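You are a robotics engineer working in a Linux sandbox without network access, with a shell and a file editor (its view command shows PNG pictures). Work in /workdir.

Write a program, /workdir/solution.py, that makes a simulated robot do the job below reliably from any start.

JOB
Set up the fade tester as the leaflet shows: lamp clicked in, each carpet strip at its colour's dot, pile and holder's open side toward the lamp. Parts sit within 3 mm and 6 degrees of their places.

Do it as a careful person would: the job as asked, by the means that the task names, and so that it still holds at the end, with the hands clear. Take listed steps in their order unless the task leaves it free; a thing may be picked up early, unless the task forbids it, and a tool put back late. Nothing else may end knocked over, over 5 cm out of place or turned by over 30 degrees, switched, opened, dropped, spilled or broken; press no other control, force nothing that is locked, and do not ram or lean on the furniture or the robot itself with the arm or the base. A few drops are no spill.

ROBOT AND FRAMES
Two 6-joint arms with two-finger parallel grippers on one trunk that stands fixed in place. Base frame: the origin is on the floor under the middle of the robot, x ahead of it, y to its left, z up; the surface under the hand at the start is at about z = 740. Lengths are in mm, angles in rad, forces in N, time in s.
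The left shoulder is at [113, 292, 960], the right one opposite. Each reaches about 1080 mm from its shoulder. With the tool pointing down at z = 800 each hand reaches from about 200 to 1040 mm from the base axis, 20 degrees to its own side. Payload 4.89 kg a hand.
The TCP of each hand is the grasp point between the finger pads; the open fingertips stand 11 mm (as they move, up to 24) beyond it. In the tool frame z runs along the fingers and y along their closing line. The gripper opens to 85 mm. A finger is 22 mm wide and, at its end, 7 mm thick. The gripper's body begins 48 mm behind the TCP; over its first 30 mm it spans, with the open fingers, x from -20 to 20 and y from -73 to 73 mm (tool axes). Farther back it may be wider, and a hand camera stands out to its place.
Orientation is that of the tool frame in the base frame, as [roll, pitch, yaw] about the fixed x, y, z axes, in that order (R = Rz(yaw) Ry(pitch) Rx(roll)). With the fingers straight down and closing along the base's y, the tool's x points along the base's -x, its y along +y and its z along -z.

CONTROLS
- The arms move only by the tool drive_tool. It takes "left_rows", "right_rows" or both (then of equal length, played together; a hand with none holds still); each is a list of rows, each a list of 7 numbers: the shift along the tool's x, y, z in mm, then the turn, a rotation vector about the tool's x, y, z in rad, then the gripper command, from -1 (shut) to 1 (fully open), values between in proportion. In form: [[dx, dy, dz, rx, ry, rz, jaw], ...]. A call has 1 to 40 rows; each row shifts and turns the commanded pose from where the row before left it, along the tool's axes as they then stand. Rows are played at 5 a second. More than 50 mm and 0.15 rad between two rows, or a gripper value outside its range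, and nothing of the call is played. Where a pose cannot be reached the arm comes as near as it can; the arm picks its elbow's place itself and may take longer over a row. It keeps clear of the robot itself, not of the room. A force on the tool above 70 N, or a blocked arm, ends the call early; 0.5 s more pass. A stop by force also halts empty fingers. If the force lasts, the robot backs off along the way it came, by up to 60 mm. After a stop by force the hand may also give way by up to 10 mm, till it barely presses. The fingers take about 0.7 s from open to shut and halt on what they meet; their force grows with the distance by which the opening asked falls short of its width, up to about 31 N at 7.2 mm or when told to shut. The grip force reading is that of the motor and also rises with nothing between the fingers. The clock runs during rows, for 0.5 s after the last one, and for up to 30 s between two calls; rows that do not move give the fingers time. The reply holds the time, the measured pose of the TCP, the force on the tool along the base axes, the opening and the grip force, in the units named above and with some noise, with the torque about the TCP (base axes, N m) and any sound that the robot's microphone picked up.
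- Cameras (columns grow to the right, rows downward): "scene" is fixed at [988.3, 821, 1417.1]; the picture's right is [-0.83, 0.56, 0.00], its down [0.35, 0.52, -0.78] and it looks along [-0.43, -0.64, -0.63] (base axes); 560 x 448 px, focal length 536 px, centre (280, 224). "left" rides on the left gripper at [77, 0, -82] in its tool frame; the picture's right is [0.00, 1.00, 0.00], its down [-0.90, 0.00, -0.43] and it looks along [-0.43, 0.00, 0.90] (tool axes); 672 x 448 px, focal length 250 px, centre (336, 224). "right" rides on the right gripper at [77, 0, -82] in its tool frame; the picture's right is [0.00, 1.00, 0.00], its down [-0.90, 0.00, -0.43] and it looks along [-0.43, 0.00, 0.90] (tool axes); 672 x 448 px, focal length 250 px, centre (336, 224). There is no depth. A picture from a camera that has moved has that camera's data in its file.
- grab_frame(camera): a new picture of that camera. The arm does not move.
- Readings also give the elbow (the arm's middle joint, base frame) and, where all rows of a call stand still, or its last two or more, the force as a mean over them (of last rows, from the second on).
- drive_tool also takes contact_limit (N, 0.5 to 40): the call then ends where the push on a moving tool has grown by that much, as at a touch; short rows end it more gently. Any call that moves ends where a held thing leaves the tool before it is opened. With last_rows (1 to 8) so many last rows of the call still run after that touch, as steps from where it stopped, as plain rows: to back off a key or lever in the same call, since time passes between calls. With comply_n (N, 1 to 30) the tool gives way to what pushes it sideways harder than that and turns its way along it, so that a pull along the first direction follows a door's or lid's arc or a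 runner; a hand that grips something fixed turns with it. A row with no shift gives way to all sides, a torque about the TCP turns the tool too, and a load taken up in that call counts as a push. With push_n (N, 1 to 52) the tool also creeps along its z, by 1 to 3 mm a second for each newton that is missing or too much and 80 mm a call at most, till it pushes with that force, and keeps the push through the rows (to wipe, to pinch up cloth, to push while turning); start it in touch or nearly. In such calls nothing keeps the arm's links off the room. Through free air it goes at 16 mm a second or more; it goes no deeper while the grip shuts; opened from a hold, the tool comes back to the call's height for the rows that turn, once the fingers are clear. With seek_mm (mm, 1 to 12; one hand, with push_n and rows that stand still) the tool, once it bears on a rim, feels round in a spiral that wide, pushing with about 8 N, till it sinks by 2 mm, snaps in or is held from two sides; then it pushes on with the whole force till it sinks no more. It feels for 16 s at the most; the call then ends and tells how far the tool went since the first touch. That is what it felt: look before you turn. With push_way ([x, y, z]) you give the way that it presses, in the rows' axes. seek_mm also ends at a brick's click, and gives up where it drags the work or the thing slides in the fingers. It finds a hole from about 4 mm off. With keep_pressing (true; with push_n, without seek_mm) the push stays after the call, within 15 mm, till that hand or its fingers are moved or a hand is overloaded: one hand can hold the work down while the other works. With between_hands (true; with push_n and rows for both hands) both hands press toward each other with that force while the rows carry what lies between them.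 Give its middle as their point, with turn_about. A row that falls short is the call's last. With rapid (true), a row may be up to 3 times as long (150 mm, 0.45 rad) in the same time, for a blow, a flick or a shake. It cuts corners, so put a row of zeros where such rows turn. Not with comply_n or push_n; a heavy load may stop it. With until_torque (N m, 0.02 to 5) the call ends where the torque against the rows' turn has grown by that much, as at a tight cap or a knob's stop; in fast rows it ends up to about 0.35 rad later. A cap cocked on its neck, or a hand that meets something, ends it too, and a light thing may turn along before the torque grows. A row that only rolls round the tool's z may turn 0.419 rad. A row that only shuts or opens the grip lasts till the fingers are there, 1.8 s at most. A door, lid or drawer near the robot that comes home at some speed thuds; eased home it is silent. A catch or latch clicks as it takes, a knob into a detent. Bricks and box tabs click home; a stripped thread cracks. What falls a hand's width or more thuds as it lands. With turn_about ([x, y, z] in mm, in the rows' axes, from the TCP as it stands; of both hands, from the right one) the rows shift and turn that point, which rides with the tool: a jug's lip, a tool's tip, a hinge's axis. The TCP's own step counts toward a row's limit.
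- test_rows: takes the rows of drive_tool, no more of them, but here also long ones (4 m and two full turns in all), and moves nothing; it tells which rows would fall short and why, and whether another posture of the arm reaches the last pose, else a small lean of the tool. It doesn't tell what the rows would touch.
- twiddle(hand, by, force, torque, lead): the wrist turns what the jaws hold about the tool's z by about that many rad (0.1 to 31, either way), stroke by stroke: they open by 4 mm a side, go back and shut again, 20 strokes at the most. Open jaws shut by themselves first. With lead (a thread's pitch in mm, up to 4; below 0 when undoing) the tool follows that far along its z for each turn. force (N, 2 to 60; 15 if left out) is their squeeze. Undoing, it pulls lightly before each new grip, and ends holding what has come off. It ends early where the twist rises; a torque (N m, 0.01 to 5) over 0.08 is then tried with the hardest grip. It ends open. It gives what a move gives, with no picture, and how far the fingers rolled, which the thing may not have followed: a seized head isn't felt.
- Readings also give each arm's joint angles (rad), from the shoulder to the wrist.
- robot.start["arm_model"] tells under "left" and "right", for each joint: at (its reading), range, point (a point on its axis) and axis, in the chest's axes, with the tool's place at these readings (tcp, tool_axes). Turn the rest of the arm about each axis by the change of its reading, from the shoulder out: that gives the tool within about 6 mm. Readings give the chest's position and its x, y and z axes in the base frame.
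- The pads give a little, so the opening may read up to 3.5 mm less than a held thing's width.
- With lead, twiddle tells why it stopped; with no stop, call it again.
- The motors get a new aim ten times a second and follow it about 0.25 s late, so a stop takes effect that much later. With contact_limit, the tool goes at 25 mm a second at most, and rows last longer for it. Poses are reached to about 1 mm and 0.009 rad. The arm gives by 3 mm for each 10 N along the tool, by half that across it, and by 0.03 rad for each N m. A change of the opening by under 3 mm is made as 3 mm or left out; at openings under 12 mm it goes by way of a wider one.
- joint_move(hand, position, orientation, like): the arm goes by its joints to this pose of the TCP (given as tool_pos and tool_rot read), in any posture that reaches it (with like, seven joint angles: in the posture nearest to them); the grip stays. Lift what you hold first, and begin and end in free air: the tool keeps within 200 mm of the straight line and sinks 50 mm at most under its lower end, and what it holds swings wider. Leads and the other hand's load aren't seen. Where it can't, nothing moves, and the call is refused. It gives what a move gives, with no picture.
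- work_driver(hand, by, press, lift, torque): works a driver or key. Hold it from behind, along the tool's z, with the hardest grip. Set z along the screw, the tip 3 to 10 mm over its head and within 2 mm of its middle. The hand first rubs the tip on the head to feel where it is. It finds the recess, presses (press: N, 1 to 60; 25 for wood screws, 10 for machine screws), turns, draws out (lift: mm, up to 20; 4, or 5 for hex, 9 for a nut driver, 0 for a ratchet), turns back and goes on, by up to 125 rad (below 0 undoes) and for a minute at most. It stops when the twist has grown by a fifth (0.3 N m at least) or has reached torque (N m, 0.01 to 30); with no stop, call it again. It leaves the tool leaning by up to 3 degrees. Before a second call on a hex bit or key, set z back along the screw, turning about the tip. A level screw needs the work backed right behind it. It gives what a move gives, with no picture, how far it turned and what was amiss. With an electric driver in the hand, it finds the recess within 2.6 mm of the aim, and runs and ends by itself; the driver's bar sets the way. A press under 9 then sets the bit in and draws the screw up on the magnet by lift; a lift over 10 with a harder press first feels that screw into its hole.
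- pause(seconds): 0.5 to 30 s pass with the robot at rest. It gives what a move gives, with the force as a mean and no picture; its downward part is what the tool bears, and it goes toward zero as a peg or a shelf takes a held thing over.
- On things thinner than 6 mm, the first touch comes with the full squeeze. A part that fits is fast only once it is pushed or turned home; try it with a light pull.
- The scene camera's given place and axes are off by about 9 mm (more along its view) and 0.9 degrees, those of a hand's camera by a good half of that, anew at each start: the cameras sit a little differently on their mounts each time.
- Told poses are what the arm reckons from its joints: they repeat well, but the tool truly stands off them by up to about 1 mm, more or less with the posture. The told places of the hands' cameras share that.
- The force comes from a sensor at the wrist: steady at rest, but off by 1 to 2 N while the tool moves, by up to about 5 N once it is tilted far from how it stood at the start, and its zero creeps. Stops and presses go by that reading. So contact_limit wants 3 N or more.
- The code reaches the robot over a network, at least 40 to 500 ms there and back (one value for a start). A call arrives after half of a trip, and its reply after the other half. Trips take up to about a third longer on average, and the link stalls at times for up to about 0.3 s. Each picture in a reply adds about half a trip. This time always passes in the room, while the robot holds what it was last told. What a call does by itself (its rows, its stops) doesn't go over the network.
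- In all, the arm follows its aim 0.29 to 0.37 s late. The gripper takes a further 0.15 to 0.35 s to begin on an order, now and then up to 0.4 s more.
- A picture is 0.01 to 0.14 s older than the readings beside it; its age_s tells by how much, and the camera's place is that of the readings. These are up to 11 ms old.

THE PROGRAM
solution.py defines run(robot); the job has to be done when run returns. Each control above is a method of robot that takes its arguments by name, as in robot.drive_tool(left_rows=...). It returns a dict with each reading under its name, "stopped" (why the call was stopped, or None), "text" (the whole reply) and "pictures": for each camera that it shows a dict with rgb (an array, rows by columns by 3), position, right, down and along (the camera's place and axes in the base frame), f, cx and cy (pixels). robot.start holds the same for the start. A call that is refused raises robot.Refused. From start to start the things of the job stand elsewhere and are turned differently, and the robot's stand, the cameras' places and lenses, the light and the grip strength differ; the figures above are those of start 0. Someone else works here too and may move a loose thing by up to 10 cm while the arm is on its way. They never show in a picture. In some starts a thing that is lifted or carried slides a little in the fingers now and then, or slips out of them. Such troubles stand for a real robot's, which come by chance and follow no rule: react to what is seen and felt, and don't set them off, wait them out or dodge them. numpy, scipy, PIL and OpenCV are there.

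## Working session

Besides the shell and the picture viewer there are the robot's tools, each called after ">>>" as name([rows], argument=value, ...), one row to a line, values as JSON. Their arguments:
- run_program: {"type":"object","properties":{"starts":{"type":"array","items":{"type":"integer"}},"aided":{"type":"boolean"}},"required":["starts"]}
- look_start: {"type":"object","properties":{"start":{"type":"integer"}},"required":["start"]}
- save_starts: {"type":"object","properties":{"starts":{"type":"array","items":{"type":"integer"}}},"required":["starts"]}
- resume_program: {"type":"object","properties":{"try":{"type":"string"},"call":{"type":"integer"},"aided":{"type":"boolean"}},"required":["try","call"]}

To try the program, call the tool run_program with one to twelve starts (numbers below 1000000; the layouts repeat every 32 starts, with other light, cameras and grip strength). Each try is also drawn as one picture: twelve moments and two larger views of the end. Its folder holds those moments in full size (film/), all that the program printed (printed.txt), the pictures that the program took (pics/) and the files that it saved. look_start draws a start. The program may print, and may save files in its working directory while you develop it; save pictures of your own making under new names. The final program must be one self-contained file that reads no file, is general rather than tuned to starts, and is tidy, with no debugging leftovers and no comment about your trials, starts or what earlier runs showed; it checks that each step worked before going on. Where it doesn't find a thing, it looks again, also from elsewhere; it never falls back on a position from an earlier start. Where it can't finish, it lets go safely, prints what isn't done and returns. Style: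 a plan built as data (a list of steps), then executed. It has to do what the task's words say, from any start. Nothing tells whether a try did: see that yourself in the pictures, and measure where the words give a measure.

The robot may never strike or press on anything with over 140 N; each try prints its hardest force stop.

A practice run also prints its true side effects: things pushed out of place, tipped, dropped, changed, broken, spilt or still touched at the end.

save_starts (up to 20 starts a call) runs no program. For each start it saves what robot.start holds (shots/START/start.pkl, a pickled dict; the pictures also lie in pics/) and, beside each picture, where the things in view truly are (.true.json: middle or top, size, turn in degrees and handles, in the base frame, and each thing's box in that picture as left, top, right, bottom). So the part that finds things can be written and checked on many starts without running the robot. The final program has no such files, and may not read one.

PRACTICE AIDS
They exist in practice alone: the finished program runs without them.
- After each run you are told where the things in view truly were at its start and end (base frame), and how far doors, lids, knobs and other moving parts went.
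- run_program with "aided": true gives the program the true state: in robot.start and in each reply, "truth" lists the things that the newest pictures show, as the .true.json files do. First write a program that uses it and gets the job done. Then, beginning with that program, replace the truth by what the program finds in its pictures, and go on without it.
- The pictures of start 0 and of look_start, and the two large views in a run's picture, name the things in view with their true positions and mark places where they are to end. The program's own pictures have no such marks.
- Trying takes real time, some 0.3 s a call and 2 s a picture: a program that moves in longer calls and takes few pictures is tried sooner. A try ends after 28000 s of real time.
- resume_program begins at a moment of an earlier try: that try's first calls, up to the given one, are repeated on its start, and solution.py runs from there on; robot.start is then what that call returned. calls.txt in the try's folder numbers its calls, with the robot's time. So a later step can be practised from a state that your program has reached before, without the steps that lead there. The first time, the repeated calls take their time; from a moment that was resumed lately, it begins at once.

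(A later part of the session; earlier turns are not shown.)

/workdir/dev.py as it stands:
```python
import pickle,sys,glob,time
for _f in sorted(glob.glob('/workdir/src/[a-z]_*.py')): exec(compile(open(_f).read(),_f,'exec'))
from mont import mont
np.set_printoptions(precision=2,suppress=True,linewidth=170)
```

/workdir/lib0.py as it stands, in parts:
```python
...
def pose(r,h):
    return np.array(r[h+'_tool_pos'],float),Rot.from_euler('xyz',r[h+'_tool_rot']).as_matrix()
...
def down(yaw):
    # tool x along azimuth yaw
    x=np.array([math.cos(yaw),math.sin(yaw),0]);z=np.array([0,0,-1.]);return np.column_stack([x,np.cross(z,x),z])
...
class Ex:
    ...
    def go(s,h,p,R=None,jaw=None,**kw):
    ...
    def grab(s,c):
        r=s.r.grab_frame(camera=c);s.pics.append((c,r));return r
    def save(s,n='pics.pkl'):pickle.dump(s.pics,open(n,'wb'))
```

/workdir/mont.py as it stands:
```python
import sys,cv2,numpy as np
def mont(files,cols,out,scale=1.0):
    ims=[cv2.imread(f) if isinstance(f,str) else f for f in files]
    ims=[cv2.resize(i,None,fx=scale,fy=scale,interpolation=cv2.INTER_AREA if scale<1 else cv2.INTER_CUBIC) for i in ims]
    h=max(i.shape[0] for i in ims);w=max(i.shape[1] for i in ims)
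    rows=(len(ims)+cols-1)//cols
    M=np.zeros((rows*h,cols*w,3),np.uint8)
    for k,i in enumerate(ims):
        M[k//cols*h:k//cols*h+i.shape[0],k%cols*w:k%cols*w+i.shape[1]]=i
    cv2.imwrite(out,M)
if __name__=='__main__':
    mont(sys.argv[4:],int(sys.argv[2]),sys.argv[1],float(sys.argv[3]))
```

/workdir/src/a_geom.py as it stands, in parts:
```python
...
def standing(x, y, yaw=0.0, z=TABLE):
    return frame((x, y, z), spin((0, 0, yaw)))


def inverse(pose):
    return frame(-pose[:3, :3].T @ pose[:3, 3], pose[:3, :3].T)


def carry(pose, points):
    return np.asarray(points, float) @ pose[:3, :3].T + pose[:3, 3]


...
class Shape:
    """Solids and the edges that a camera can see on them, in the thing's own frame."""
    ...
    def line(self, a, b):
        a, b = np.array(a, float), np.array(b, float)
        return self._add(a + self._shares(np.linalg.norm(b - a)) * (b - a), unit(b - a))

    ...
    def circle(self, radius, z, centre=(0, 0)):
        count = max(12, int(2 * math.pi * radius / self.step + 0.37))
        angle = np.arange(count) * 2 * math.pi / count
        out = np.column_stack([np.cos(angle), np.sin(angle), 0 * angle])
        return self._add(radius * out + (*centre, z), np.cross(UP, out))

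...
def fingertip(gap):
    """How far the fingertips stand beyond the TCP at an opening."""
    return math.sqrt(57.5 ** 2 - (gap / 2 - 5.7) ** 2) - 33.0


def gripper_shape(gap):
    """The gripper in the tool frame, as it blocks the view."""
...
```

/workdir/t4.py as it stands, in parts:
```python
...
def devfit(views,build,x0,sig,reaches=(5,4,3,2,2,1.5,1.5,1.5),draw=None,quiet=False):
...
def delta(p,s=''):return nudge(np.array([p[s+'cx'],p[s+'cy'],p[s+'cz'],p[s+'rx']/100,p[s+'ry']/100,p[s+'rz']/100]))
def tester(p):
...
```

View /workdir/view/a.png

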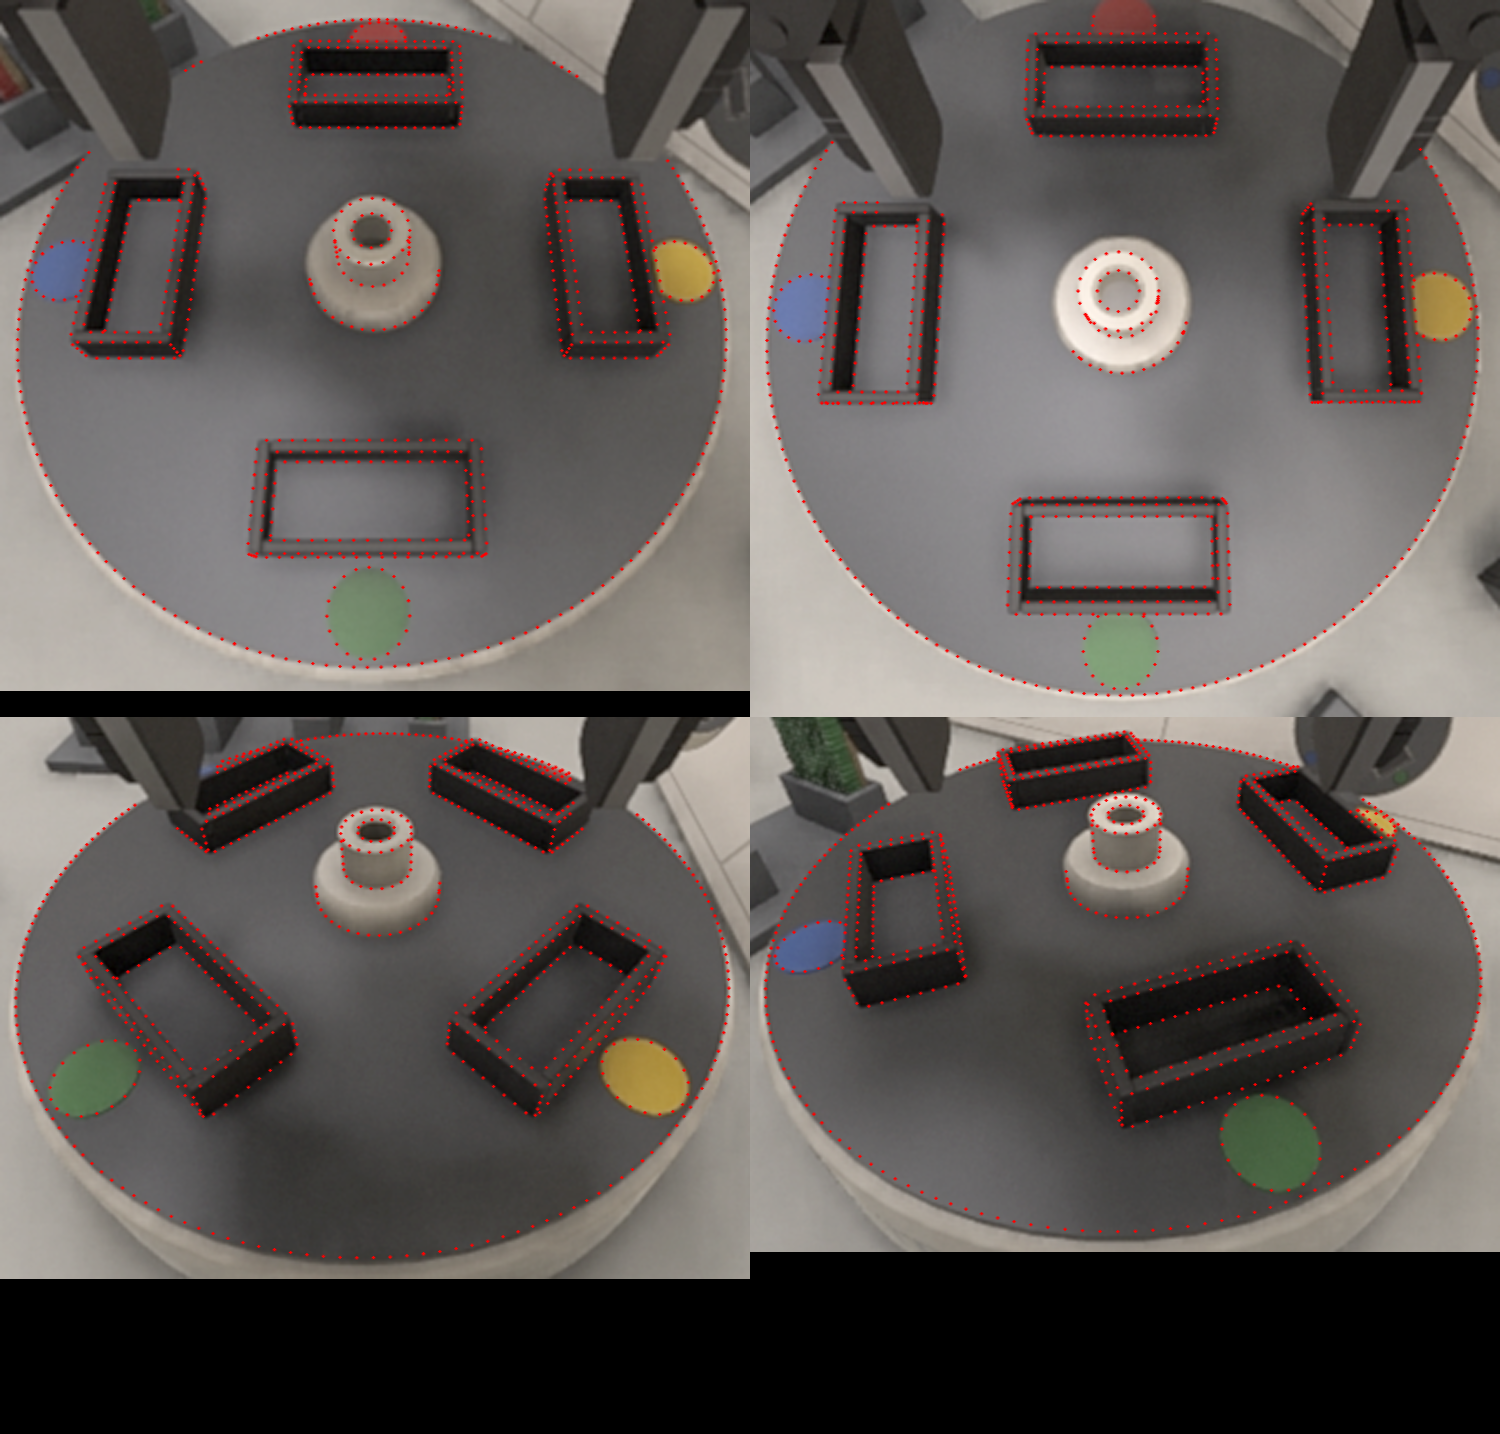

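```bash
cd /workdir && cat > t5.py <<'E'
from dev import *
import json
def rect(c,z,xs,ys):
    X=np.stack([*np.meshgrid(xs,ys,indexing='ij'),np.full((len(xs),len(ys)),z)],-1)-c['position']
    d=X@c['along'];u=(X@c['right'])/np.maximum(d,1)*c['f']+c['cx']-.5;v=(X@c['down'])/np.maximum(d,1)*c['f']+c['cy']-.5
    h,w=c['rgb'].shape[:2];ok=(u>0)&(v>0)&(u<w-1)&(v<h-1)&(d>1)
    return cv2.remap(c['rgb'].astype(np.float32),u.astype(np.float32),v.astype(np.float32),cv2.INTER_LINEAR),ok
def find(c):
    xs=np.arange(200,1100,2.5);ys=np.arange(-650,650,2.5);im,ok=rect(c,784,xs,ys)
    g=np.where(ok,np.log(im.mean(2)+10),4).astype(np.float32);ch=((im.max(2)-im.min(2))/(im.max(2)+25)*ok).astype(np.float32)
    k=np.arange(-46,47)*2.5;X,Y=np.meshgrid(k,k,indexing='ij');r=np.hypot(X,Y)
    f=lambda a,m:cv2.filter2D(a,-1,(m/m.sum()).astype(np.float32))
    base=f(g,r<13)-f(g,(r>30)&(r<50))+0.7*(f(g,(r>104)&(r<114))-f(g,(r>80)&(r<97)))
    ring=f(ch,(r>30)&(r<97))
    best=(-9,)
    for a in np.radians(np.arange(0,90,5)):
        m=sum(np.hypot(X-90*np.cos(a+j*np.pi/2),Y-90*np.sin(a+j*np.pi/2))<8 for j in range(4))
        s=np.minimum(base,1.2)*0.3+f(ch,m)-ring;i=np.unravel_index(s.argmax(),s.shape)
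        if s[i]>best[0]:best=(s[i],xs[i[0]],ys[i[1]],np.degrees(a))
    return best
if __name__=='__main__':
  out={};img=np.full((1000,1200,3),255,np.uint8)
  for s in range(24):
    st=pickle.load(open(f'shots/{s}/start.pkl','rb'));T={}
    for c in ['scene','left','right']:
        for t in json.load(open(f'shots/{s}/pics/000_{c}.true.json'))['things']:T[(t['name'],tuple(t['centre']))]=t
    b=[find(st['pictures'][c]) for c in('scene','left','right')];bb=max(b)
    ry=[t['yaw'] for t in T.values() if 'red' in t['name']][0]
    far=[round(min(np.hypot(t['centre'][0]-60,t['centre'][1]-y) for y in(420,-420))) for t in T.values() if 'holder' in t['name']]
    fs=[round(np.hypot(t['centre'][0]-60,t['centre'][1]-420)) for t in T.values() if 'fade' in t['name']]
    print(s,*['%.2f %d %d %d |'%x for x in b],'rack',ry,sorted(far),max(fs))
    out[s]=(bb,list(T.values()))
    rc=np.mean([t['centre'][:2] for t in T.values() if 'fade' in t['name']],0)-bb[1:3];a=math.atan2(rc[1],rc[0])
    for t in T.values():
        q=carry(inverse(standing(bb[1],bb[2],a)),t['centre']);n=t['name']
        col=(0,0,0) if 'hood' in n else (160,160,160) if 'holder' in n else (0,140,255) if 'amber' in n else (200,200,0) if 'clear' in n else (255,0,255) if 'tube' in n else (255,0,0) if 'lid' in n else (0,160,0)
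        cv2.circle(img,(int(600+q[0]),int(500-q[1])),5,col,-1)
    for p in((60,420),(60,-420)):
        q=carry(inverse(standing(bb[1],bb[2],a)),(*p,0));cv2.drawMarker(img,(int(600+q[0]),int(500-q[1])),(0,0,255))
  cv2.circle(img,(600,500),102,(0,0,0));cv2.circle(img,(600,500),400,(200,200,200));cv2.imwrite('view/a.png',cv2.resize(img,None,fx=.7,fy=.7,interpolation=cv2.INTER_AREA));pickle.dump(out,open('layouts.pkl','wb'))
E
time python3 t5.py
```

```text
0 0.55 647 72 0 | 0.36 1060 -157 14 | 0.56 632 72 0 | rack -140.0 [696, 736, 761, 813] 745
1 0.65 742 -35 0 | 0.57 742 -30 0 | 0.54 737 -27 0 | rack -134.0 [763, 874, 994, 1046] 900
2 0.43 595 -192 45 | 0.72 600 -202 45 | 0.64 597 -197 45 | rack 170.0 [889, 895, 936, 937] 1018
3 0.54 700 0 0 | 0.64 700 -5 0 | 0.62 695 5 0 | rack -135.0 [646, 723, 837, 935] 878
4 0.69 672 40 0 | 0.59 665 35 0 | 0.60 660 32 0 | rack -137.0 [739, 805, 849, 898] 828
5 0.54 645 22 0 | 0.62 672 30 0 | 0.48 670 40 0 | rack -141.0 [722, 748, 872, 974] 804
6 0.53 720 75 0 | 0.46 702 75 0 | 0.52 697 70 0 | rack -133.0 [794, 810, 851, 922] 832
7 0.55 562 -202 45 | 0.72 600 -200 45 | 0.52 602 -205 45 | rack -179.0 [873, 877, 933, 990] 1048
8 0.49 710 72 0 | 0.47 695 77 0 | 0.66 700 77 0 | rack -138.0 [680, 844, 882, 1043] 888
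9 0.46 720 -10 0 | 0.54 707 10 0 | 0.50 695 0 0 | rack -136.0 [811, 858, 914, 922] 882
10 0.54 660 52 0 | 0.68 670 30 0 | 0.57 680 42 0 | rack -134.0 [678, 786, 848, 926] 784
11 0.71 600 -187 45 | 0.68 605 -190 45 | 0.66 592 -197 45 | rack 167.0 [740, 869, 892, 946] 1027
12 0.48 687 10 0 | 0.55 707 7 0 | 0.56 695 0 0 | rack -138.0 [734, 819, 891, 1048] 806
13 0.54 690 5 0 | 0.66 717 0 0 | 0.66 712 5 0 | rack -134.0 [765, 824, 885, 990] 822
14 0.50 732 32 0 | 0.59 742 25 0 | 0.39 732 35 0 | rack -134.0 [821, 870, 903, 1009] 845
15 0.55 680 90 0 | 0.53 662 117 0 | 0.58 672 105 0 | rack -139.0 [611, 732, 829, 859] 824
16 0.48 697 7 0 | 0.69 702 2 0 | 0.59 702 -2 0 | rack -124.0 [816, 895, 901, 987] 880
17 0.45 717 62 0 | 0.64 702 70 0 | 0.60 697 72 0 | rack -131.0 [673, 729, 846, 942] 875
18 0.54 647 37 0 | 0.64 672 25 0 | 0.61 677 40 0 | rack -131.0 [676, 765, 839, 889] 791
19 0.65 685 60 0 | 0.63 675 32 0 | 0.56 667 42 0 | rack -135.0 [635, 709, 792, 914] 825
20 0.51 615 -172 45 | 0.65 595 -202 45 | 0.55 600 -197 45 | rack 168.0 [880, 911, 934, 949] 966
21 0.54 732 -47 0 | 0.64 740 -32 0 | 0.51 735 -30 0 | rack -128.0 [799, 862, 892, 961] 926
22 0.56 682 25 0 | 0.49 667 42 0 | 0.59 670 35 0 | rack -106.0 [658, 777, 843, 913] 936
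23 0.54 775 55 0 | 0.53 787 50 0 | 0.61 772 72 0 | rack -136.0 [739, 825, 872, 940] 983
real	0m24.642s
user	0m22.965s
sys	0m0.428s
```

View /workdir/view/a.png

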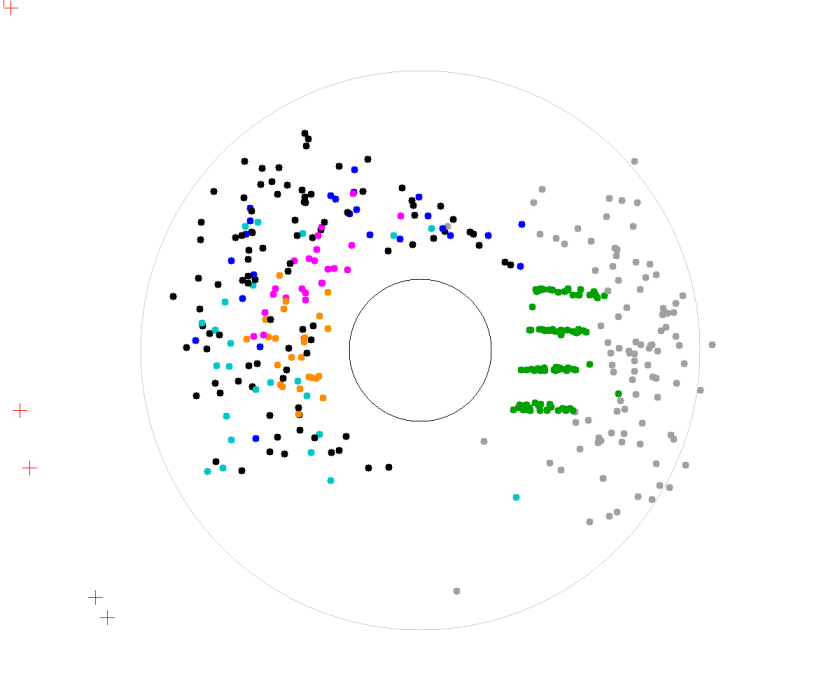

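```bash
cd /workdir
cat > ex3.py <<'E'
def run(robot):
    e=Ex(robot)
    L=robot.start['left_tool_pos'][0]
    T={622:(632,73),688:(739,-28),556:(598,-200)}[round(L)];T=np.array([*T,784.])
    def still(h,n=1):
        e.last=robot.drive_tool(**{h+'_rows':[[0,0,0,0,0,0,e.jaw[h]]]*n})
    def shot(h):
        still(h);r=e.grab(h);r['pose']=pose(e.last,h);r['joints']=e.last[h+'_joint angles'];r['gap']=e.last[h+'_finger_gap']
    def tilt(yaw,tx=0,ty=0):return down(math.radians(yaw))@Rot.from_rotvec(np.radians([tx,ty,0])).as_matrix()
    e.go('left',[450,600,1100],jaw=1);e.go('right',[450,-600,1100],jaw=1)
    for h in ('right','left'):
        b=180+(20 if h=='right' else -20)
        V=[((0,0,1050),b,0,0),((-90,0,960),b,0,0),((0,110,960),b,0,0),((0,-80,960),b,0,0),((60,0,960),b,0,0),((0,0,880),b,0,0),((0,0,880),b+80,0,0),((0,0,880),b-80,0,0),((-30,0,900),b,0,20),((20,0,900),b,0,-20),((0,0,900),b,20,0),((0,0,900),b,-20,0)]
        for (dx,dy,z),yaw,tx,ty in V:
            p=np.array([T[0]+dx,T[1]+dy,z]);R=tilt(yaw,tx,ty)
            e.go(h,p,R);shot(h)
        p=np.array([T[0],T[1],880]);R=tilt(b)
        def err(tag):
            q,S=pose(e.last,h);print(h,tag,np.round(q-p,1),np.round(Rot.from_matrix(S@R.T).as_rotvec()*1000,0),e.last[h+'_contact_force'])
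        if round(L)==622:
            e.go(h,p,R);err('go')
            for i in range(2):still(h);err('still')
            for i in range(3):e.go(h,p,R);err('corr')
            for i in range(3):
                e.last=robot.drive_tool(**{h+'_rows':[[0.4,0,0,0,0,0,1]]});err('+0.4')
            for i in range(3):
                e.last=robot.drive_tool(**{h+'_rows':[[0,0,10,0,0,0,1]]},contact_limit=4);err('down10')
            e.go(h,p,R)
        for j in (0.1,-0.5,-1):
            e.go(h,p,R,jaw=j,nmin=5);shot(h);print(j,e.last[h+'_finger_gap'],e.last[h+'_gripper_force'])
        # touch the deck between slots, and the table
        a=math.radians(180+45 if round(L)!=556 else 180)
        e.go(h,[T[0]+72*math.cos(a),T[1]+72*math.sin(a),830],tilt(math.degrees(a)+90*(1 if h=='left' else -1)*0))
        q=pose(e.last,h)[0];r=e.go(h,q-[0,0,35],step=1.5,contact_limit=4);print(r['stopped'],r[h+'_tool_pos'],r[h+'_contact_force'])
        still(h,3);print(e.last[h+'_tool_pos'],e.last[h+'_contact_force'])
        e.go(h,[q[0],q[1],1080],jaw=-1)
        e.go(h,[450,600 if h=='left' else -600,1100],down(math.pi),jaw=1)
    e.save()
E
cat lib0.py ex3.py > solution.py
```

```text
(no output)
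```

>>> run_program(starts=[0,1,2])

```text
start 0: the program ran to its end; ended at 161 s after 128 calls; force stops 0; side effects: none; picture: runs/006_start0/film.png
truly, at the start (base frame, mm): strip holder middle [795.0, 457.0, 773.0], turned 64.0 degrees; red fade strip middle [725.0, 216.0, 795.0], turned -140.0 degrees; black hood middle [381.0, -79.0, 754.0], turned -4.0 degrees; strip holder middle [754.0, 364.0, 773.0], turned 80.0 degrees; blue fade strip middle [650.0, 304.0, 795.0], turned -140.0 degrees; black hood middle [346.0, -23.0, 754.0], turned 163.0 degrees; strip holder middle [816.0, 329.0, 773.0], turned 101.0 degrees; green fade strip middle [762.0, 171.0, 795.0], turned -140.0 degrees; black hood middle [556.0, -64.0, 754.0], turned -55.0 degrees; strip holder middle [856.0, 256.0, 773.0], turned 48.0 degrees; yellow fade strip middle [687.0, 260.0, 795.0], turned -140.0 degrees; black hood middle [392.0, 90.0, 754.0], turned -146.0 degrees; amber filter sleeve middle [503.0, -111.0, 795.0], turned -146.0 degrees; clear filter sleeve middle [535.0, -202.0, 802.0], turned 27.0 degrees; lamp lid middle [523.0, 228.0, 756.0], turned -12.0 degrees; lamp tube middle [476.0, 8.0, 800.0], turned -134.0 degrees
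truly, at the end (base frame, mm): strip holder middle [795.0, 457.0, 773.0], turned 64.0 degrees; red fade strip middle [725.0, 216.0, 795.0], turned -140.0 degrees; black hood middle [381.0, -79.0, 754.0], turned -4.0 degrees; strip holder middle [754.0, 364.0, 773.0], turned 80.0 degrees; blue fade strip middle [650.0, 304.0, 795.0], turned -140.0 degrees; black hood middle [346.0, -23.0, 754.0], turned 163.0 degrees; strip holder middle [816.0, 329.0, 773.0], turned 101.0 degrees; green fade strip middle [762.0, 171.0, 795.0], turned -140.0 degrees; black hood middle [556.0, -64.0, 754.0], turned -55.0 degrees; strip holder middle [856.0, 256.0, 773.0], turned 48.0 degrees; yellow fade strip middle [687.0, 260.0, 795.0], turned -140.0 degrees; black hood middle [392.0, 90.0, 754.0], turned -146.0 degrees; amber filter sleeve middle [503.0, -111.0, 795.0], turned -146.0 degrees; clear filter sleeve middle [535.0, -202.0, 802.0], turned 27.0 degrees; lamp lid middle [523.0, 228.0, 756.0], turned -12.0 degrees; lamp tube middle [476.0, 8.0, 800.0], turned -134.0 degrees
right go [-0.1 -0.3  0.2] [1. 2. 6.] [-0.1, -0.2, 0.0]
right still [ 0.  -0.1  0.3] [-1. -0.  6.] [-0.2, -0.2, 0.1]
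right still [ 0.  -0.1  0.3] [-1. -0.  6.] [-0.3, -0.4, -0.1]
right corr [ 0.  -0.2  0.3] [ 0.  0. -3.] [-0.2, -0.3, -0.2]
right corr [-0.1 -0.1 -0.8] [ 0.  0. -3.] [0.0, -0.2, -0.6]
right corr [0.3 0.8 0.4] [1. 0. 5.] [-0.3, -0.2, 0.1]
right +0.4 [-0.2 -0.1  0.4] [1. 0. 5.] [-0.1, 0.0, -0.2]
right +0.4 [-0.3  0.   0.4] [1. 0. 5.] [-0.1, 0.0, -0.3]
right +0.4 [-1.   0.5  0.1] [1. 0. 5.] [-0.3, -0.1, -0.3]
right down10 [-1.2  0.2 -8.9] [1. 0. 5.] [-0.3, -0.1, 0.4]
right down10 [ -1.4  -0.1 -19.6] [-0.  2.  5.] [0.0, 0.1, 0.3]
right down10 [ -1.1   0.1 -29.4] [1. 0. 5.] [0.0, 0.0, 0.2]
0.1 47.2 0.0
-0.5 21.2 0.1
-1 0.0 23.1
STOP stopped in row 17 (right hand): the force on the tool changed by as much as was asked; the commanded pose now lies on the row's line, as far along as the tool got
stopped in row 17 (right hand): the force on the tool changed by as much as was asked; the commanded pose now lies on the row's line, as far along as the tool got [582.1, 22.2, 806.9] [-0.2, 0.0, 0.6]
[582.1, 22.2, 806.9] [-0.3, 0.1, 0.3]
left go [-0.1 -0.1  0.7] [-1.  1. -2.] [1.0, -0.1, 0.7]
left still [0.  0.  0.8] [-1.  1. -2.] [1.0, 0.0, 0.5]
left still [0.  0.  0.8] [-1.  1. -2.] [1.0, 0.0, 0.3]
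left corr [ 0.  -0.1 -0.1] [-1.  1. -2.] [0.2, -0.2, 0.8]
left corr [ 0.  -0.1 -0.1] [-1.  1.  6.] [0.5, -0.1, 0.6]
left corr [-0.9  0.8 -0.1] [-1.  1. -2.] [0.0, -0.2, 0.0]
left +0.4 [-1.   0.7 -0.1] [-1.  1. -2.] [0.2, 0.0, 0.2]
left +0.4 [-1.   0.7 -0.1] [-1.  1. -2.] [-0.2, 0.2, 0.1]
left +0.4 [-1.5  1.1 -0.2] [-1.  1. -2.] [0.5, 0.1, -0.1]
left down10 [-1.5  1.1 -9.7] [-1.  1. -2.] [1.0, 0.2, -0.3]
left down10 [ -1.6   1.1 -20.7] [-1.  2. -2.] [0.6, 0.0, 0.7]
left down10 [ -1.6   0.9 -29.7] [-1.  1. -2.] [0.4, 0.1, -0.3]
0.1 47.2 0.0
-0.5 21.2 0.0
-1 0.0 23.0
STOP stopped in row 17 (left hand): the force on the tool changed by as much as was asked; the commanded pose now lies on the row's line, as far along as the tool got
stopped in row 17 (left hand): the force on the tool changed by as much as was asked; the commanded pose now lies on the row's line, as far along as the tool got [581.3, 22.2, 807.2] [0.1, -0.2, 0.8]
[581.3, 22.2, 807.2] [0.3, -0.4, 0.2]

start 1: the program ran to its end; ended at 132 s after 102 calls; force stops 0; side effects: none; picture: runs/006_start1/film.png
truly, at the start (base frame, mm): strip holder middle [811.0, 284.0, 773.0], turned 129.0 degrees; red fade strip middle [847.0, 106.0, 795.0], turned -134.0 degrees; black hood middle [626.0, 106.0, 754.0], turned -104.0 degrees; strip holder middle [911.0, 223.0, 773.0], turned -151.0 degrees; blue fade strip middle [764.0, 187.0, 795.0], turned -134.0 degrees; black hood middle [583.0, -291.0, 754.0], turned 100.0 degrees; strip holder middle [988.0, 65.0, 773.0], turned -133.0 degrees; green fade strip middle [888.0, 66.0, 795.0], turned -134.0 degrees; black hood middle [527.0, -248.0, 754.0], turned -90.0 degrees; strip holder middle [1081.0, 191.0, 773.0], turned 6.0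 degrees; yellow fade strip middle [806.0, 147.0, 795.0], turned -134.0 degrees; black hood middle [759.0, -273.0, 754.0], turned -47.0 degrees; amber filter sleeve middle [633.0, -211.0, 795.0], turned -121.0 degrees; clear filter sleeve middle [757.0, -384.0, 802.0], turned 46.0 degrees; lamp lid middle [451.0, -157.0, 756.0], turned 142.0 degrees; lamp tube middle [554.0, -116.0, 800.0], turned -161.0 degrees
truly, at the end (base frame, mm): strip holder middle [811.0, 284.0, 773.0], turned 129.0 degrees; red fade strip middle [847.0, 106.0, 795.0], turned -134.0 degrees; black hood middle [626.0, 106.0, 754.0], turned -104.0 degrees; strip holder middle [911.0, 223.0, 773.0], turned -151.0 degrees; blue fade strip middle [764.0, 187.0, 795.0], turned -134.0 degrees; black hood middle [583.0, -291.0, 754.0], turned 100.0 degrees; strip holder middle [988.0, 65.0, 773.0], turned -133.0 degrees; green fade strip middle [888.0, 66.0, 795.0], turned -134.0 degrees; black hood middle [527.0, -248.0, 754.0], turned -90.0 degrees; strip holder middle [1081.0, 191.0, 773.0], turned 6.0 degrees; yellow fade strip middle [806.0, 147.0, 795.0], turned -134.0 degrees; black hood middle [759.0, -273.0, 754.0], turned -47.0 degrees; amber filter sleeve middle [633.0, -211.0, 795.0], turned -121.0 degrees; clear filter sleeve middle [757.0, -384.0, 802.0], turned 46.0 degrees; lamp lid middle [451.0, -157.0, 756.0], turned 142.0 degrees; lamp tube middle [554.0, -116.0, 800.0], turned -161.0 degrees
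0.1 47.2 0.0
-0.5 21.1 0.1
-1 0.0 32.3
STOP stopped in row 18 (right hand): the force on the tool changed by as much as was asked; the commanded pose now lies on the row's line, as far along as the tool got
stopped in row 18 (right hand): the force on the tool changed by as much as was asked; the commanded pose now lies on the row's line, as far along as the tool got [688.5, -79.0, 806.8] [0.3, 1.1, 0.7]
[688.5, -79.0, 806.8] [0.2, 0.7, 0.5]
0.1 47.2 0.0
-0.5 21.1 0.1
-1 0.0 31.2
STOP stopped in row 18 (left hand): the force on the tool changed by as much as was asked; the commanded pose now lies on the row's line, as far along as the tool got
stopped in row 18 (left hand): the force on the tool changed by as much as was asked; the commanded pose now lies on the row's line, as far along as the tool got [688.2, -78.6, 807.0] [-0.2, -0.1, 1.0]
[688.2, -78.6, 807.0] [0.0, -0.2, 0.6]

start 2: the program ran to its end; ended at 172 s after 102 calls; force stops 0; side effects: pressed on wallx- with the arm or base; picture: runs/006_start2/film.png
truly, at the start (base frame, mm): strip holder middle [849.0, 11.0, 773.0], turned 3.0 degrees; red fade strip middle [820.0, -211.0, 795.0], turned 170.0 degrees; black hood middle [620.0, -31.0, 754.0], turned 174.0 degrees; strip holder middle [927.0, -66.0, 773.0], turned 11.0 degrees; blue fade strip middle [840.0, -97.0, 795.0], turned 170.0 degrees; black hood middle [436.0, -310.0, 754.0], turned 133.0 degrees; strip holder middle [926.0, -195.0, 773.0], turned 156.0 degrees; green fade strip middle [810.0, -268.0, 795.0], turned 170.0 degrees; black hood middle [347.0, -57.0, 754.0], turned 44.0 degrees; strip holder middle [993.0, -333.0, 773.0], turned 56.0 degrees; yellow fade strip middle [830.0, -154.0, 795.0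], turned 170.0 degrees; black hood middle [370.0, -243.0, 754.0], turned -36.0 degrees; amber filter sleeve middle [462.0, -132.0, 795.0], turned -152.0 degrees; clear filter sleeve middle [334.0, -395.0, 802.0], turned 111.0 degrees; lamp lid middle [492.0, -11.0, 756.0], turned 23.0 degrees; lamp tube middle [384.0, -142.0, 800.0], turned -159.0 degrees
truly, at the end (base frame, mm): strip holder middle [849.0, 11.0, 773.0], turned 3.0 degrees; red fade strip middle [820.0, -211.0, 795.0], turned 170.0 degrees; black hood middle [620.0, -31.0, 754.0], turned 174.0 degrees; strip holder middle [927.0, -66.0, 773.0], turned 11.0 degrees; blue fade strip middle [840.0, -97.0, 795.0], turned 170.0 degrees; black hood middle [436.0, -310.0, 754.0], turned 133.0 degrees; strip holder middle [926.0, -195.0, 773.0], turned 156.0 degrees; green fade strip middle [810.0, -268.0, 795.0], turned 170.0 degrees; black hood middle [347.0, -57.0, 754.0], turned 44.0 degrees; strip holder middle [993.0, -333.0, 773.0], turned 56.0 degrees; yellow fade strip middle [830.0, -154.0, 795.0], turned 170.0 degrees; black hood middle [370.0, -243.0, 754.0], turned -36.0 degrees; amber filter sleeve middle [462.0, -132.0, 795.0], turned -152.0 degrees; clear filter sleeve middle [334.0, -395.0, 802.0], turned 111.0 degrees; lamp lid middle [492.0, -11.0, 756.0], turned 23.0 degrees; lamp tube middle [384.0, -142.0, 800.0], turned -159.0 degrees
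STOP stopped in row 6 (right hand): the arm was blocked (forearm on something outside); the commanded pose is now the measured one
0.1 47.1 0.2
-0.5 21.2 0.1
-1 0.0 25.7
STOP stopped in row 18 (right hand): the force on the tool changed by as much as was asked; the commanded pose now lies on the row's line, as far along as the tool got
stopped in row 18 (right hand): the force on the tool changed by as much as was asked; the commanded pose now lies on the row's line, as far along as the tool got [526.0, -199.3, 806.5] [0.0, -0.1, 0.9]
[526.0, -199.3, 806.5] [0.1, -0.3, 0.1]
STOP stopped in row 10 (right hand): the arm was blocked (forearm on something outside); the commanded pose is now the measured one
0.1 47.1 0.1
-0.5 21.2 0.1
-1 0.0 24.6
STOP stopped in row 18 (left hand): the force on the tool changed by as much as was asked; the commanded pose now lies on the row's line, as far along as the tool got
stopped in row 18 (left hand): the force on the tool changed by as much as was asked; the commanded pose now lies on the row's line, as far along as the tool got [525.6, -200.2, 807.0] [-1.0, 0.3, 1.7]
[525.6, -200.3, 807.0] [-0.8, -0.1, 1.3]
```

```bash
cd /workdir; ls runs; cat runs/*_start0/printed.txt | tail -42 | cut -c1-220
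```

```text
002_start1
004_start0
005_start0
006_start0
006_start1
006_start2
left [795, 457, 780] [800. 459. 827.] [0.4 0.3 0.4] [-0.227, 0.693, 0.0, 1.573, 2.517, 1.597, 0.12]
left [795, 457, 790] [821. 442. 818.] [-0.4 -0.4 -0.2] [-0.152, 0.937, 0.0, 0.997, 1.716, 1.74, -0.658]
left [795, 457, 790] [780. 431. 818.] [ 0.7  0.3 -0. ] [-0.129, 0.705, 0.0, 1.555, 2.428, 1.789, -2.239]
left [705, 238, 830] [723. 217. 868.] [-0.5  0.3  0.4] [0.164, 0.714, 0.0, 1.274, 1.784, 1.747, -0.698]
left [705, 238, 830] [733. 238. 868.] [-0.5  0.4  0.8] [0.061, 0.738, 0.0, 1.211, 1.681, 1.546, 0.061]
[{'name': 'strip holder', 'centre': [795.0, 457.0, 773.0], 'size': [46.0, 18.0, 66.0], 'yaw': 64.0, 'tilt': 0, 'foot_top_z': [740.0, 806.0]}, {'name': 'red fade strip', 'centre': [725.0, 216.0, 795.0], 'size': [39.0, 11.
right go [-0.1 -0.3  0.2] [1. 2. 6.] [-0.1, -0.2, 0.0]
right still [ 0.  -0.1  0.3] [-1. -0.  6.] [-0.2, -0.2, 0.1]
right still [ 0.  -0.1  0.3] [-1. -0.  6.] [-0.3, -0.4, -0.1]
right corr [ 0.  -0.2  0.3] [ 0.  0. -3.] [-0.2, -0.3, -0.2]
right corr [-0.1 -0.1 -0.8] [ 0.  0. -3.] [0.0, -0.2, -0.6]
right corr [0.3 0.8 0.4] [1. 0. 5.] [-0.3, -0.2, 0.1]
right +0.4 [-0.2 -0.1  0.4] [1. 0. 5.] [-0.1, 0.0, -0.2]
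right +0.4 [-0.3  0.   0.4] [1. 0. 5.] [-0.1, 0.0, -0.3]
right +0.4 [-1.   0.5  0.1] [1. 0. 5.] [-0.3, -0.1, -0.3]
right down10 [-1.2  0.2 -8.9] [1. 0. 5.] [-0.3, -0.1, 0.4]
right down10 [ -1.4  -0.1 -19.6] [-0.  2.  5.] [0.0, 0.1, 0.3]
right down10 [ -1.1   0.1 -29.4] [1. 0. 5.] [0.0, 0.0, 0.2]
0.1 47.2 0.0
-0.5 21.2 0.1
-1 0.0 23.1
STOP stopped in row 17 (right hand): the force on the tool changed by as much as was asked; the commanded pose now lies on the row's line, as far along as the tool got
stopped in row 17 (right hand): the force on the tool changed by as much as was asked; the commanded pose now lies on the row's line, as far along as the tool got [582.1, 22.2, 806.9] [-0.2, 0.0, 0.6]
[582.1, 22.2, 806.9] [-0.3, 0.1, 0.3]
left go [-0.1 -0.1  0.7] [-1.  1. -2.] [1.0, -0.1, 0.7]
left still [0.  0.  0.8] [-1.  1. -2.] [1.0, 0.0, 0.5]
left still [0.  0.  0.8] [-1.  1. -2.] [1.0, 0.0, 0.3]
left corr [ 0.  -0.1 -0.1] [-1.  1. -2.] [0.2, -0.2, 0.8]
left corr [ 0.  -0.1 -0.1] [-1.  1.  6.] [0.5, -0.1, 0.6]
left corr [-0.9  0.8 -0.1] [-1.  1. -2.] [0.0, -0.2, 0.0]
left +0.4 [-1.   0.7 -0.1] [-1.  1. -2.] [0.2, 0.0, 0.2]
left +0.4 [-1.   0.7 -0.1] [-1.  1. -2.] [-0.2, 0.2, 0.1]
left +0.4 [-1.5  1.1 -0.2] [-1.  1. -2.] [0.5, 0.1, -0.1]
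left down10 [-1.5  1.1 -9.7] [-1.  1. -2.] [1.0, 0.2, -0.3]
left down10 [ -1.6   1.1 -20.7] [-1.  2. -2.] [0.6, 0.0, 0.7]
left down10 [ -1.6   0.9 -29.7] [-1.  1. -2.] [0.4, 0.1, -0.3]
0.1 47.2 0.0
-0.5 21.2 0.0
-1 0.0 23.0
STOP stopped in row 17 (left hand): the force on the tool changed by as much as was asked; the commanded pose now lies on the row's line, as far along as the tool got
stopped in row 17 (left hand): the force on the tool changed by as much as was asked; the commanded pose now lies on the row's line, as far along as the tool got [581.3, 22.2, 807.2] [0.1, -0.2, 0.8]
[581.3, 22.2, 807.2] [0.3, -0.4, 0.2]
```

```bash
cd /workdir
cat > t6.py <<'E'
from t4 import *
p0=pickle.load(open('p_t.pkl','rb'))
sets={}
for s,T in ((0,(632,73,0)),(1,(739,-28,0)),(2,(598,-200,45))):
    P=pickle.load(open(f'runs/006_start{s}/pics.pkl','rb'))
    for h in HANDS:
        vs=[]
        for c,r in P:
            if c==h:v=V(c,r);v.gap=r['gap'];v.grip=gripper_shape(v.gap);vs.append(v)
        sets[s,h]=(vs,T)
def build(p):
    q={**p0,**p};s=tester(q);pose=standing(p['x'],p['y'],p['yaw']/100,p['z']);d=delta(p);k=[p.get(n,0) for n in('f','k1','u0','v0')]
    return lambda v:([(s,pose)],v.told@d,k)
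if __name__=='__main__':
  out={}
  for key,(vs,T) in sets.items():
    print(key,(inverse(vs[0].tool)@vs[0].told)[:3,3])
    x0=dict(cx=0,cy=0,cz=0,rx=0,ry=0,rz=0,x=T[0],y=T[1],z=783,yaw=math.radians(T[2])*100)
    p=devfit(vs[:12],build,x0,{'cz':10,'z':1,'x':10,'y':10},reaches=(14,12,10,8,6,5,4,3,2,2,1.5,1.5));out[key]=p
    p=devfit(vs[:12],build,{**p0,**p,'f':0,'k1':0},{'cz':10,'z':10},reaches=(2,2,1.5,1.5,1.5))
  pickle.dump(out,open('p_c.pkl','wb'))
E
time python3 t6.py | sed 's/([0-9.]*)//g'
```

```text
(0, 'left') [ 76.73   1.22 -81.75]
cx=0.82 cy=1.56 cz=14.14 rx=0.46 ry=-0.93 rz=-0.05 x=633.65 y=75.45 z=782.54 yaw=0.03 | med 0.281 10479
cx=0.72 cy=2.13 cz=15.51 rx=0.52 ry=-0.89 rz=-0.08 x=633.65 y=75.41 z=784.11 yaw=0.05 R=99.64 dr=9.53 dR=88.57 sR=64.12 ox=12.60 oy=26.60 ix=9.78 iy=23.84 sh=12.14 nr=9.69 nh=22.41 hr=5.22 bh=8.86 br=18.48 f=-0.32 k1=-0.09 | med 0.184 10460
(0, 'right') [ 78.12  -0.56 -81.64]
cx=-2.70 cy=-2.51 cz=-13.41 rx=-0.21 ry=-0.16 rz=0.36 x=631.88 y=72.97 z=781.91 yaw=-0.04 | med 0.36 10531
cx=-2.56 cy=-1.43 cz=-11.50 rx=-0.07 ry=-0.21 rz=0.36 x=631.87 y=73.00 z=784.18 yaw=-0.07 R=99.22 dr=9.50 dR=88.26 sR=63.98 ox=12.56 oy=26.44 ix=9.75 iy=23.79 sh=11.73 nr=9.66 nh=22.13 hr=5.18 bh=9.01 br=18.41 f=-0.34 k1=0.09 | med 0.226 10462
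(1, 'left') [ 76.43   1.14 -81.82]
cx=-5.61 cy=-4.42 cz=0.08 rx=-1.27 ry=0.24 rz=1.12 x=739.57 y=-30.65 z=781.91 yaw=-0.15 | med 0.357 10682
cx=-5.55 cy=-3.56 cz=2.48 rx=-1.18 ry=0.28 rz=1.09 x=739.58 y=-30.58 z=783.84 yaw=-0.04 R=99.40 dr=9.56 dR=88.41 sR=64.15 ox=12.56 oy=26.37 ix=9.83 iy=23.91 sh=11.53 nr=9.67 nh=22.26 hr=5.10 bh=9.18 br=18.44 f=-0.69 k1=-0.08 | med 0.232 10686
(1, 'right') [ 78.17   0.05 -81.43]
cx=-1.80 cy=-2.81 cz=3.20 rx=-0.77 ry=0.18 rz=0.47 x=737.87 y=-32.02 z=781.86 yaw=-0.04 | med 0.354 10604
cx=-1.71 cy=-1.98 cz=5.31 rx=-0.68 ry=0.14 rz=0.53 x=737.86 y=-31.97 z=783.82 yaw=-0.11 R=99.38 dr=9.56 dR=88.39 sR=64.05 ox=12.59 oy=26.52 ix=9.77 iy=23.84 sh=11.75 nr=9.74 nh=21.98 hr=5.16 bh=9.06 br=18.49 f=-0.54 k1=-0.11 | med 0.24 10577
(2, 'left') [ 76.16   0.97 -81.55]
cx=3.92 cy=2.32 cz=1.34 rx=-0.26 ry=0.52 rz=1.00 x=601.25 y=-193.38 z=782.40 yaw=78.60 | med 0.281 10251
cx=3.85 cy=3.27 cz=2.89 rx=-0.05 ry=0.53 rz=0.95 x=601.23 y=-193.47 z=784.05 yaw=78.61 R=99.60 dr=9.52 dR=88.47 sR=64.08 ox=12.57 oy=26.62 ix=9.78 iy=23.89 sh=12.30 nr=9.65 nh=22.50 hr=5.24 bh=8.82 br=18.42 f=-0.40 k1=0.13 | med 0.164 10188
(2, 'right') [ 78.35   0.15 -81.76]
cx=1.94 cy=1.16 cz=-3.75 rx=-0.43 ry=-0.39 rz=-0.61 x=598.43 y=-195.41 z=781.82 yaw=78.60 | med 0.264 10406
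cx=2.04 cy=2.01 cz=-2.25 rx=-0.27 ry=-0.46 rz=-0.52 x=598.44 y=-195.49 z=783.42 yaw=78.52 R=99.70 dr=9.49 dR=88.53 sR=64.08 ox=12.59 oy=26.63 ix=9.78 iy=23.84 sh=12.39 nr=9.66 nh=22.39 hr=5.29 bh=8.95 br=18.44 f=-0.36 k1=-0.07 | med 0.159 10345
real	0m18.084s
user	0m20.448s
sys	0m0.788s
```

```bash
cd /workdir && cat > t7.py <<'E'
from t6 import *
import t6
t6.p0.update(R=99.6,dr=9.52,dR=88.45,sR=64.05,ox=12.6,oy=26.6,ix=9.78,iy=23.85,sh=12,nr=9.68,nh=22.3,hr=5.2,bh=9,br=18.45)
C=pickle.load(open('p_c.pkl','rb'));ims=[];devfit.size=420
def fingers(gap,p):
    s=Shape(1.5);tip=fingertip(gap)+p['dz']
    for g in(-1,1):
        a=g*(gap/2+p['dg'])+p['dy'];b=a+g*p['t'];f=p['dx']+p['w'];k=p['dx']-p['w']
        s.line((f,a,tip),(f,b,tip)).line((f,a,tip),(k,a,tip)).line((k,a,tip),(k,a,tip-25)).line((f,a,tip),(f,a,tip-25)).line((f,b,tip),(f,b,tip-12))
    return s
for key,(vs,T) in sets.items():
    p=devfit(vs[:12],build,C[key],{'cz':10,'z':10},reaches=(3,2,2,1.5,1.5));C[key]=p;d=delta(p)
    def b2(q):return lambda v:([(fingers(v.gap,q),v.tool)],v.told@d,(0,0,0,0))
    for v in vs:v.nogrip=1
    print('   ',end='');devfit(vs[:12],b2,dict(dx=0,dy=0,dz=0,dg=0,t=7,w=11),{'w':0.01},draw=[5],reaches=(3,2,2,1.5,1.5));ims+=devfit.ims
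    print('   ',end='');devfit(vs[12:13],b2,dict(dx=0,dy=0,dz=0,dg=0,t=7,w=11),{'w':0.01},draw=[0],reaches=(3,2,2,1.5,1.5));ims+=devfit.ims
pickle.dump(C,open('p_c.pkl','wb'))
mont(ims[:6],3,'view/a.png')
E
time python3 t7.py | sed 's/([0-9.]*)//g'
```

```text
cx=0.72 cy=2.21 cz=14.96 rx=0.54 ry=-0.89 rz=-0.09 x=633.66 y=75.41 z=784.20 yaw=0.06 | med 0.199 10437
   dx=5.05 dy=0.43 dz=-5.76 dg=-3.09 t=5.88 w=11.00 | med 0.493 1464
   dx=1.13 dy=0.39 dz=3.14 dg=0.40 t=6.80 w=11.00 | med 0.176 122
cx=-2.55 cy=-1.71 cz=-12.26 rx=-0.11 ry=-0.20 rz=0.37 x=631.87 y=73.02 z=783.58 yaw=-0.07 | med 0.252 10473
   dx=-0.82 dy=-0.53 dz=2.15 dg=1.15 t=6.81 w=11.00 | med 0.399 1464
   dx=0.31 dy=-0.49 dz=0.98 dg=0.34 t=6.61 w=11.00 | med 0.108 122
cx=-5.80 cy=-3.71 cz=1.12 rx=-1.19 ry=0.37 rz=1.11 x=739.58 y=-30.60 z=783.45 yaw=-0.07 | med 0.291 10637
   dx=6.31 dy=-0.16 dz=-7.56 dg=-3.37 t=5.81 w=11.00 | med 0.623 1464
   dx=-1.25 dy=0.53 dz=1.95 dg=1.26 t=6.91 w=11.00 | med 0.105 122
cx=-1.64 cy=-2.11 cz=4.17 rx=-0.69 ry=0.11 rz=0.52 x=737.86 y=-31.98 z=783.43 yaw=-0.11 | med 0.273 10566
   dx=-0.89 dy=0.22 dz=2.63 dg=1.44 t=6.82 w=11.00 | med 0.35 1464
   dx=1.04 dy=0.24 dz=0.84 dg=0.30 t=6.82 w=11.00 | med 0.133 122
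cx=3.90 cy=3.21 cz=2.24 rx=-0.06 ry=0.51 rz=0.98 x=601.26 y=-193.46 z=784.13 yaw=78.58 | med 0.188 10187
   dx=-0.27 dy=0.73 dz=1.46 dg=0.61 t=6.28 w=11.00 | med 0.438 1464
   dx=1.43 dy=0.61 dz=1.47 dg=-0.36 t=6.60 w=11.00 | med 0.113 122
cx=2.07 cy=2.05 cz=-2.90 rx=-0.27 ry=-0.46 rz=-0.53 x=598.44 y=-195.46 z=783.61 yaw=78.52 | med 0.18 10354
   dx=0.54 dy=0.18 dz=0.43 dg=0.54 t=6.68 w=11.00 | med 0.282 1464
   dx=1.08 dy=0.32 dz=0.32 dg=0.27 t=6.65 w=11.00 | med 0.063 122
real	0m5.847s
user	0m5.505s
sys	0m0.507s
```

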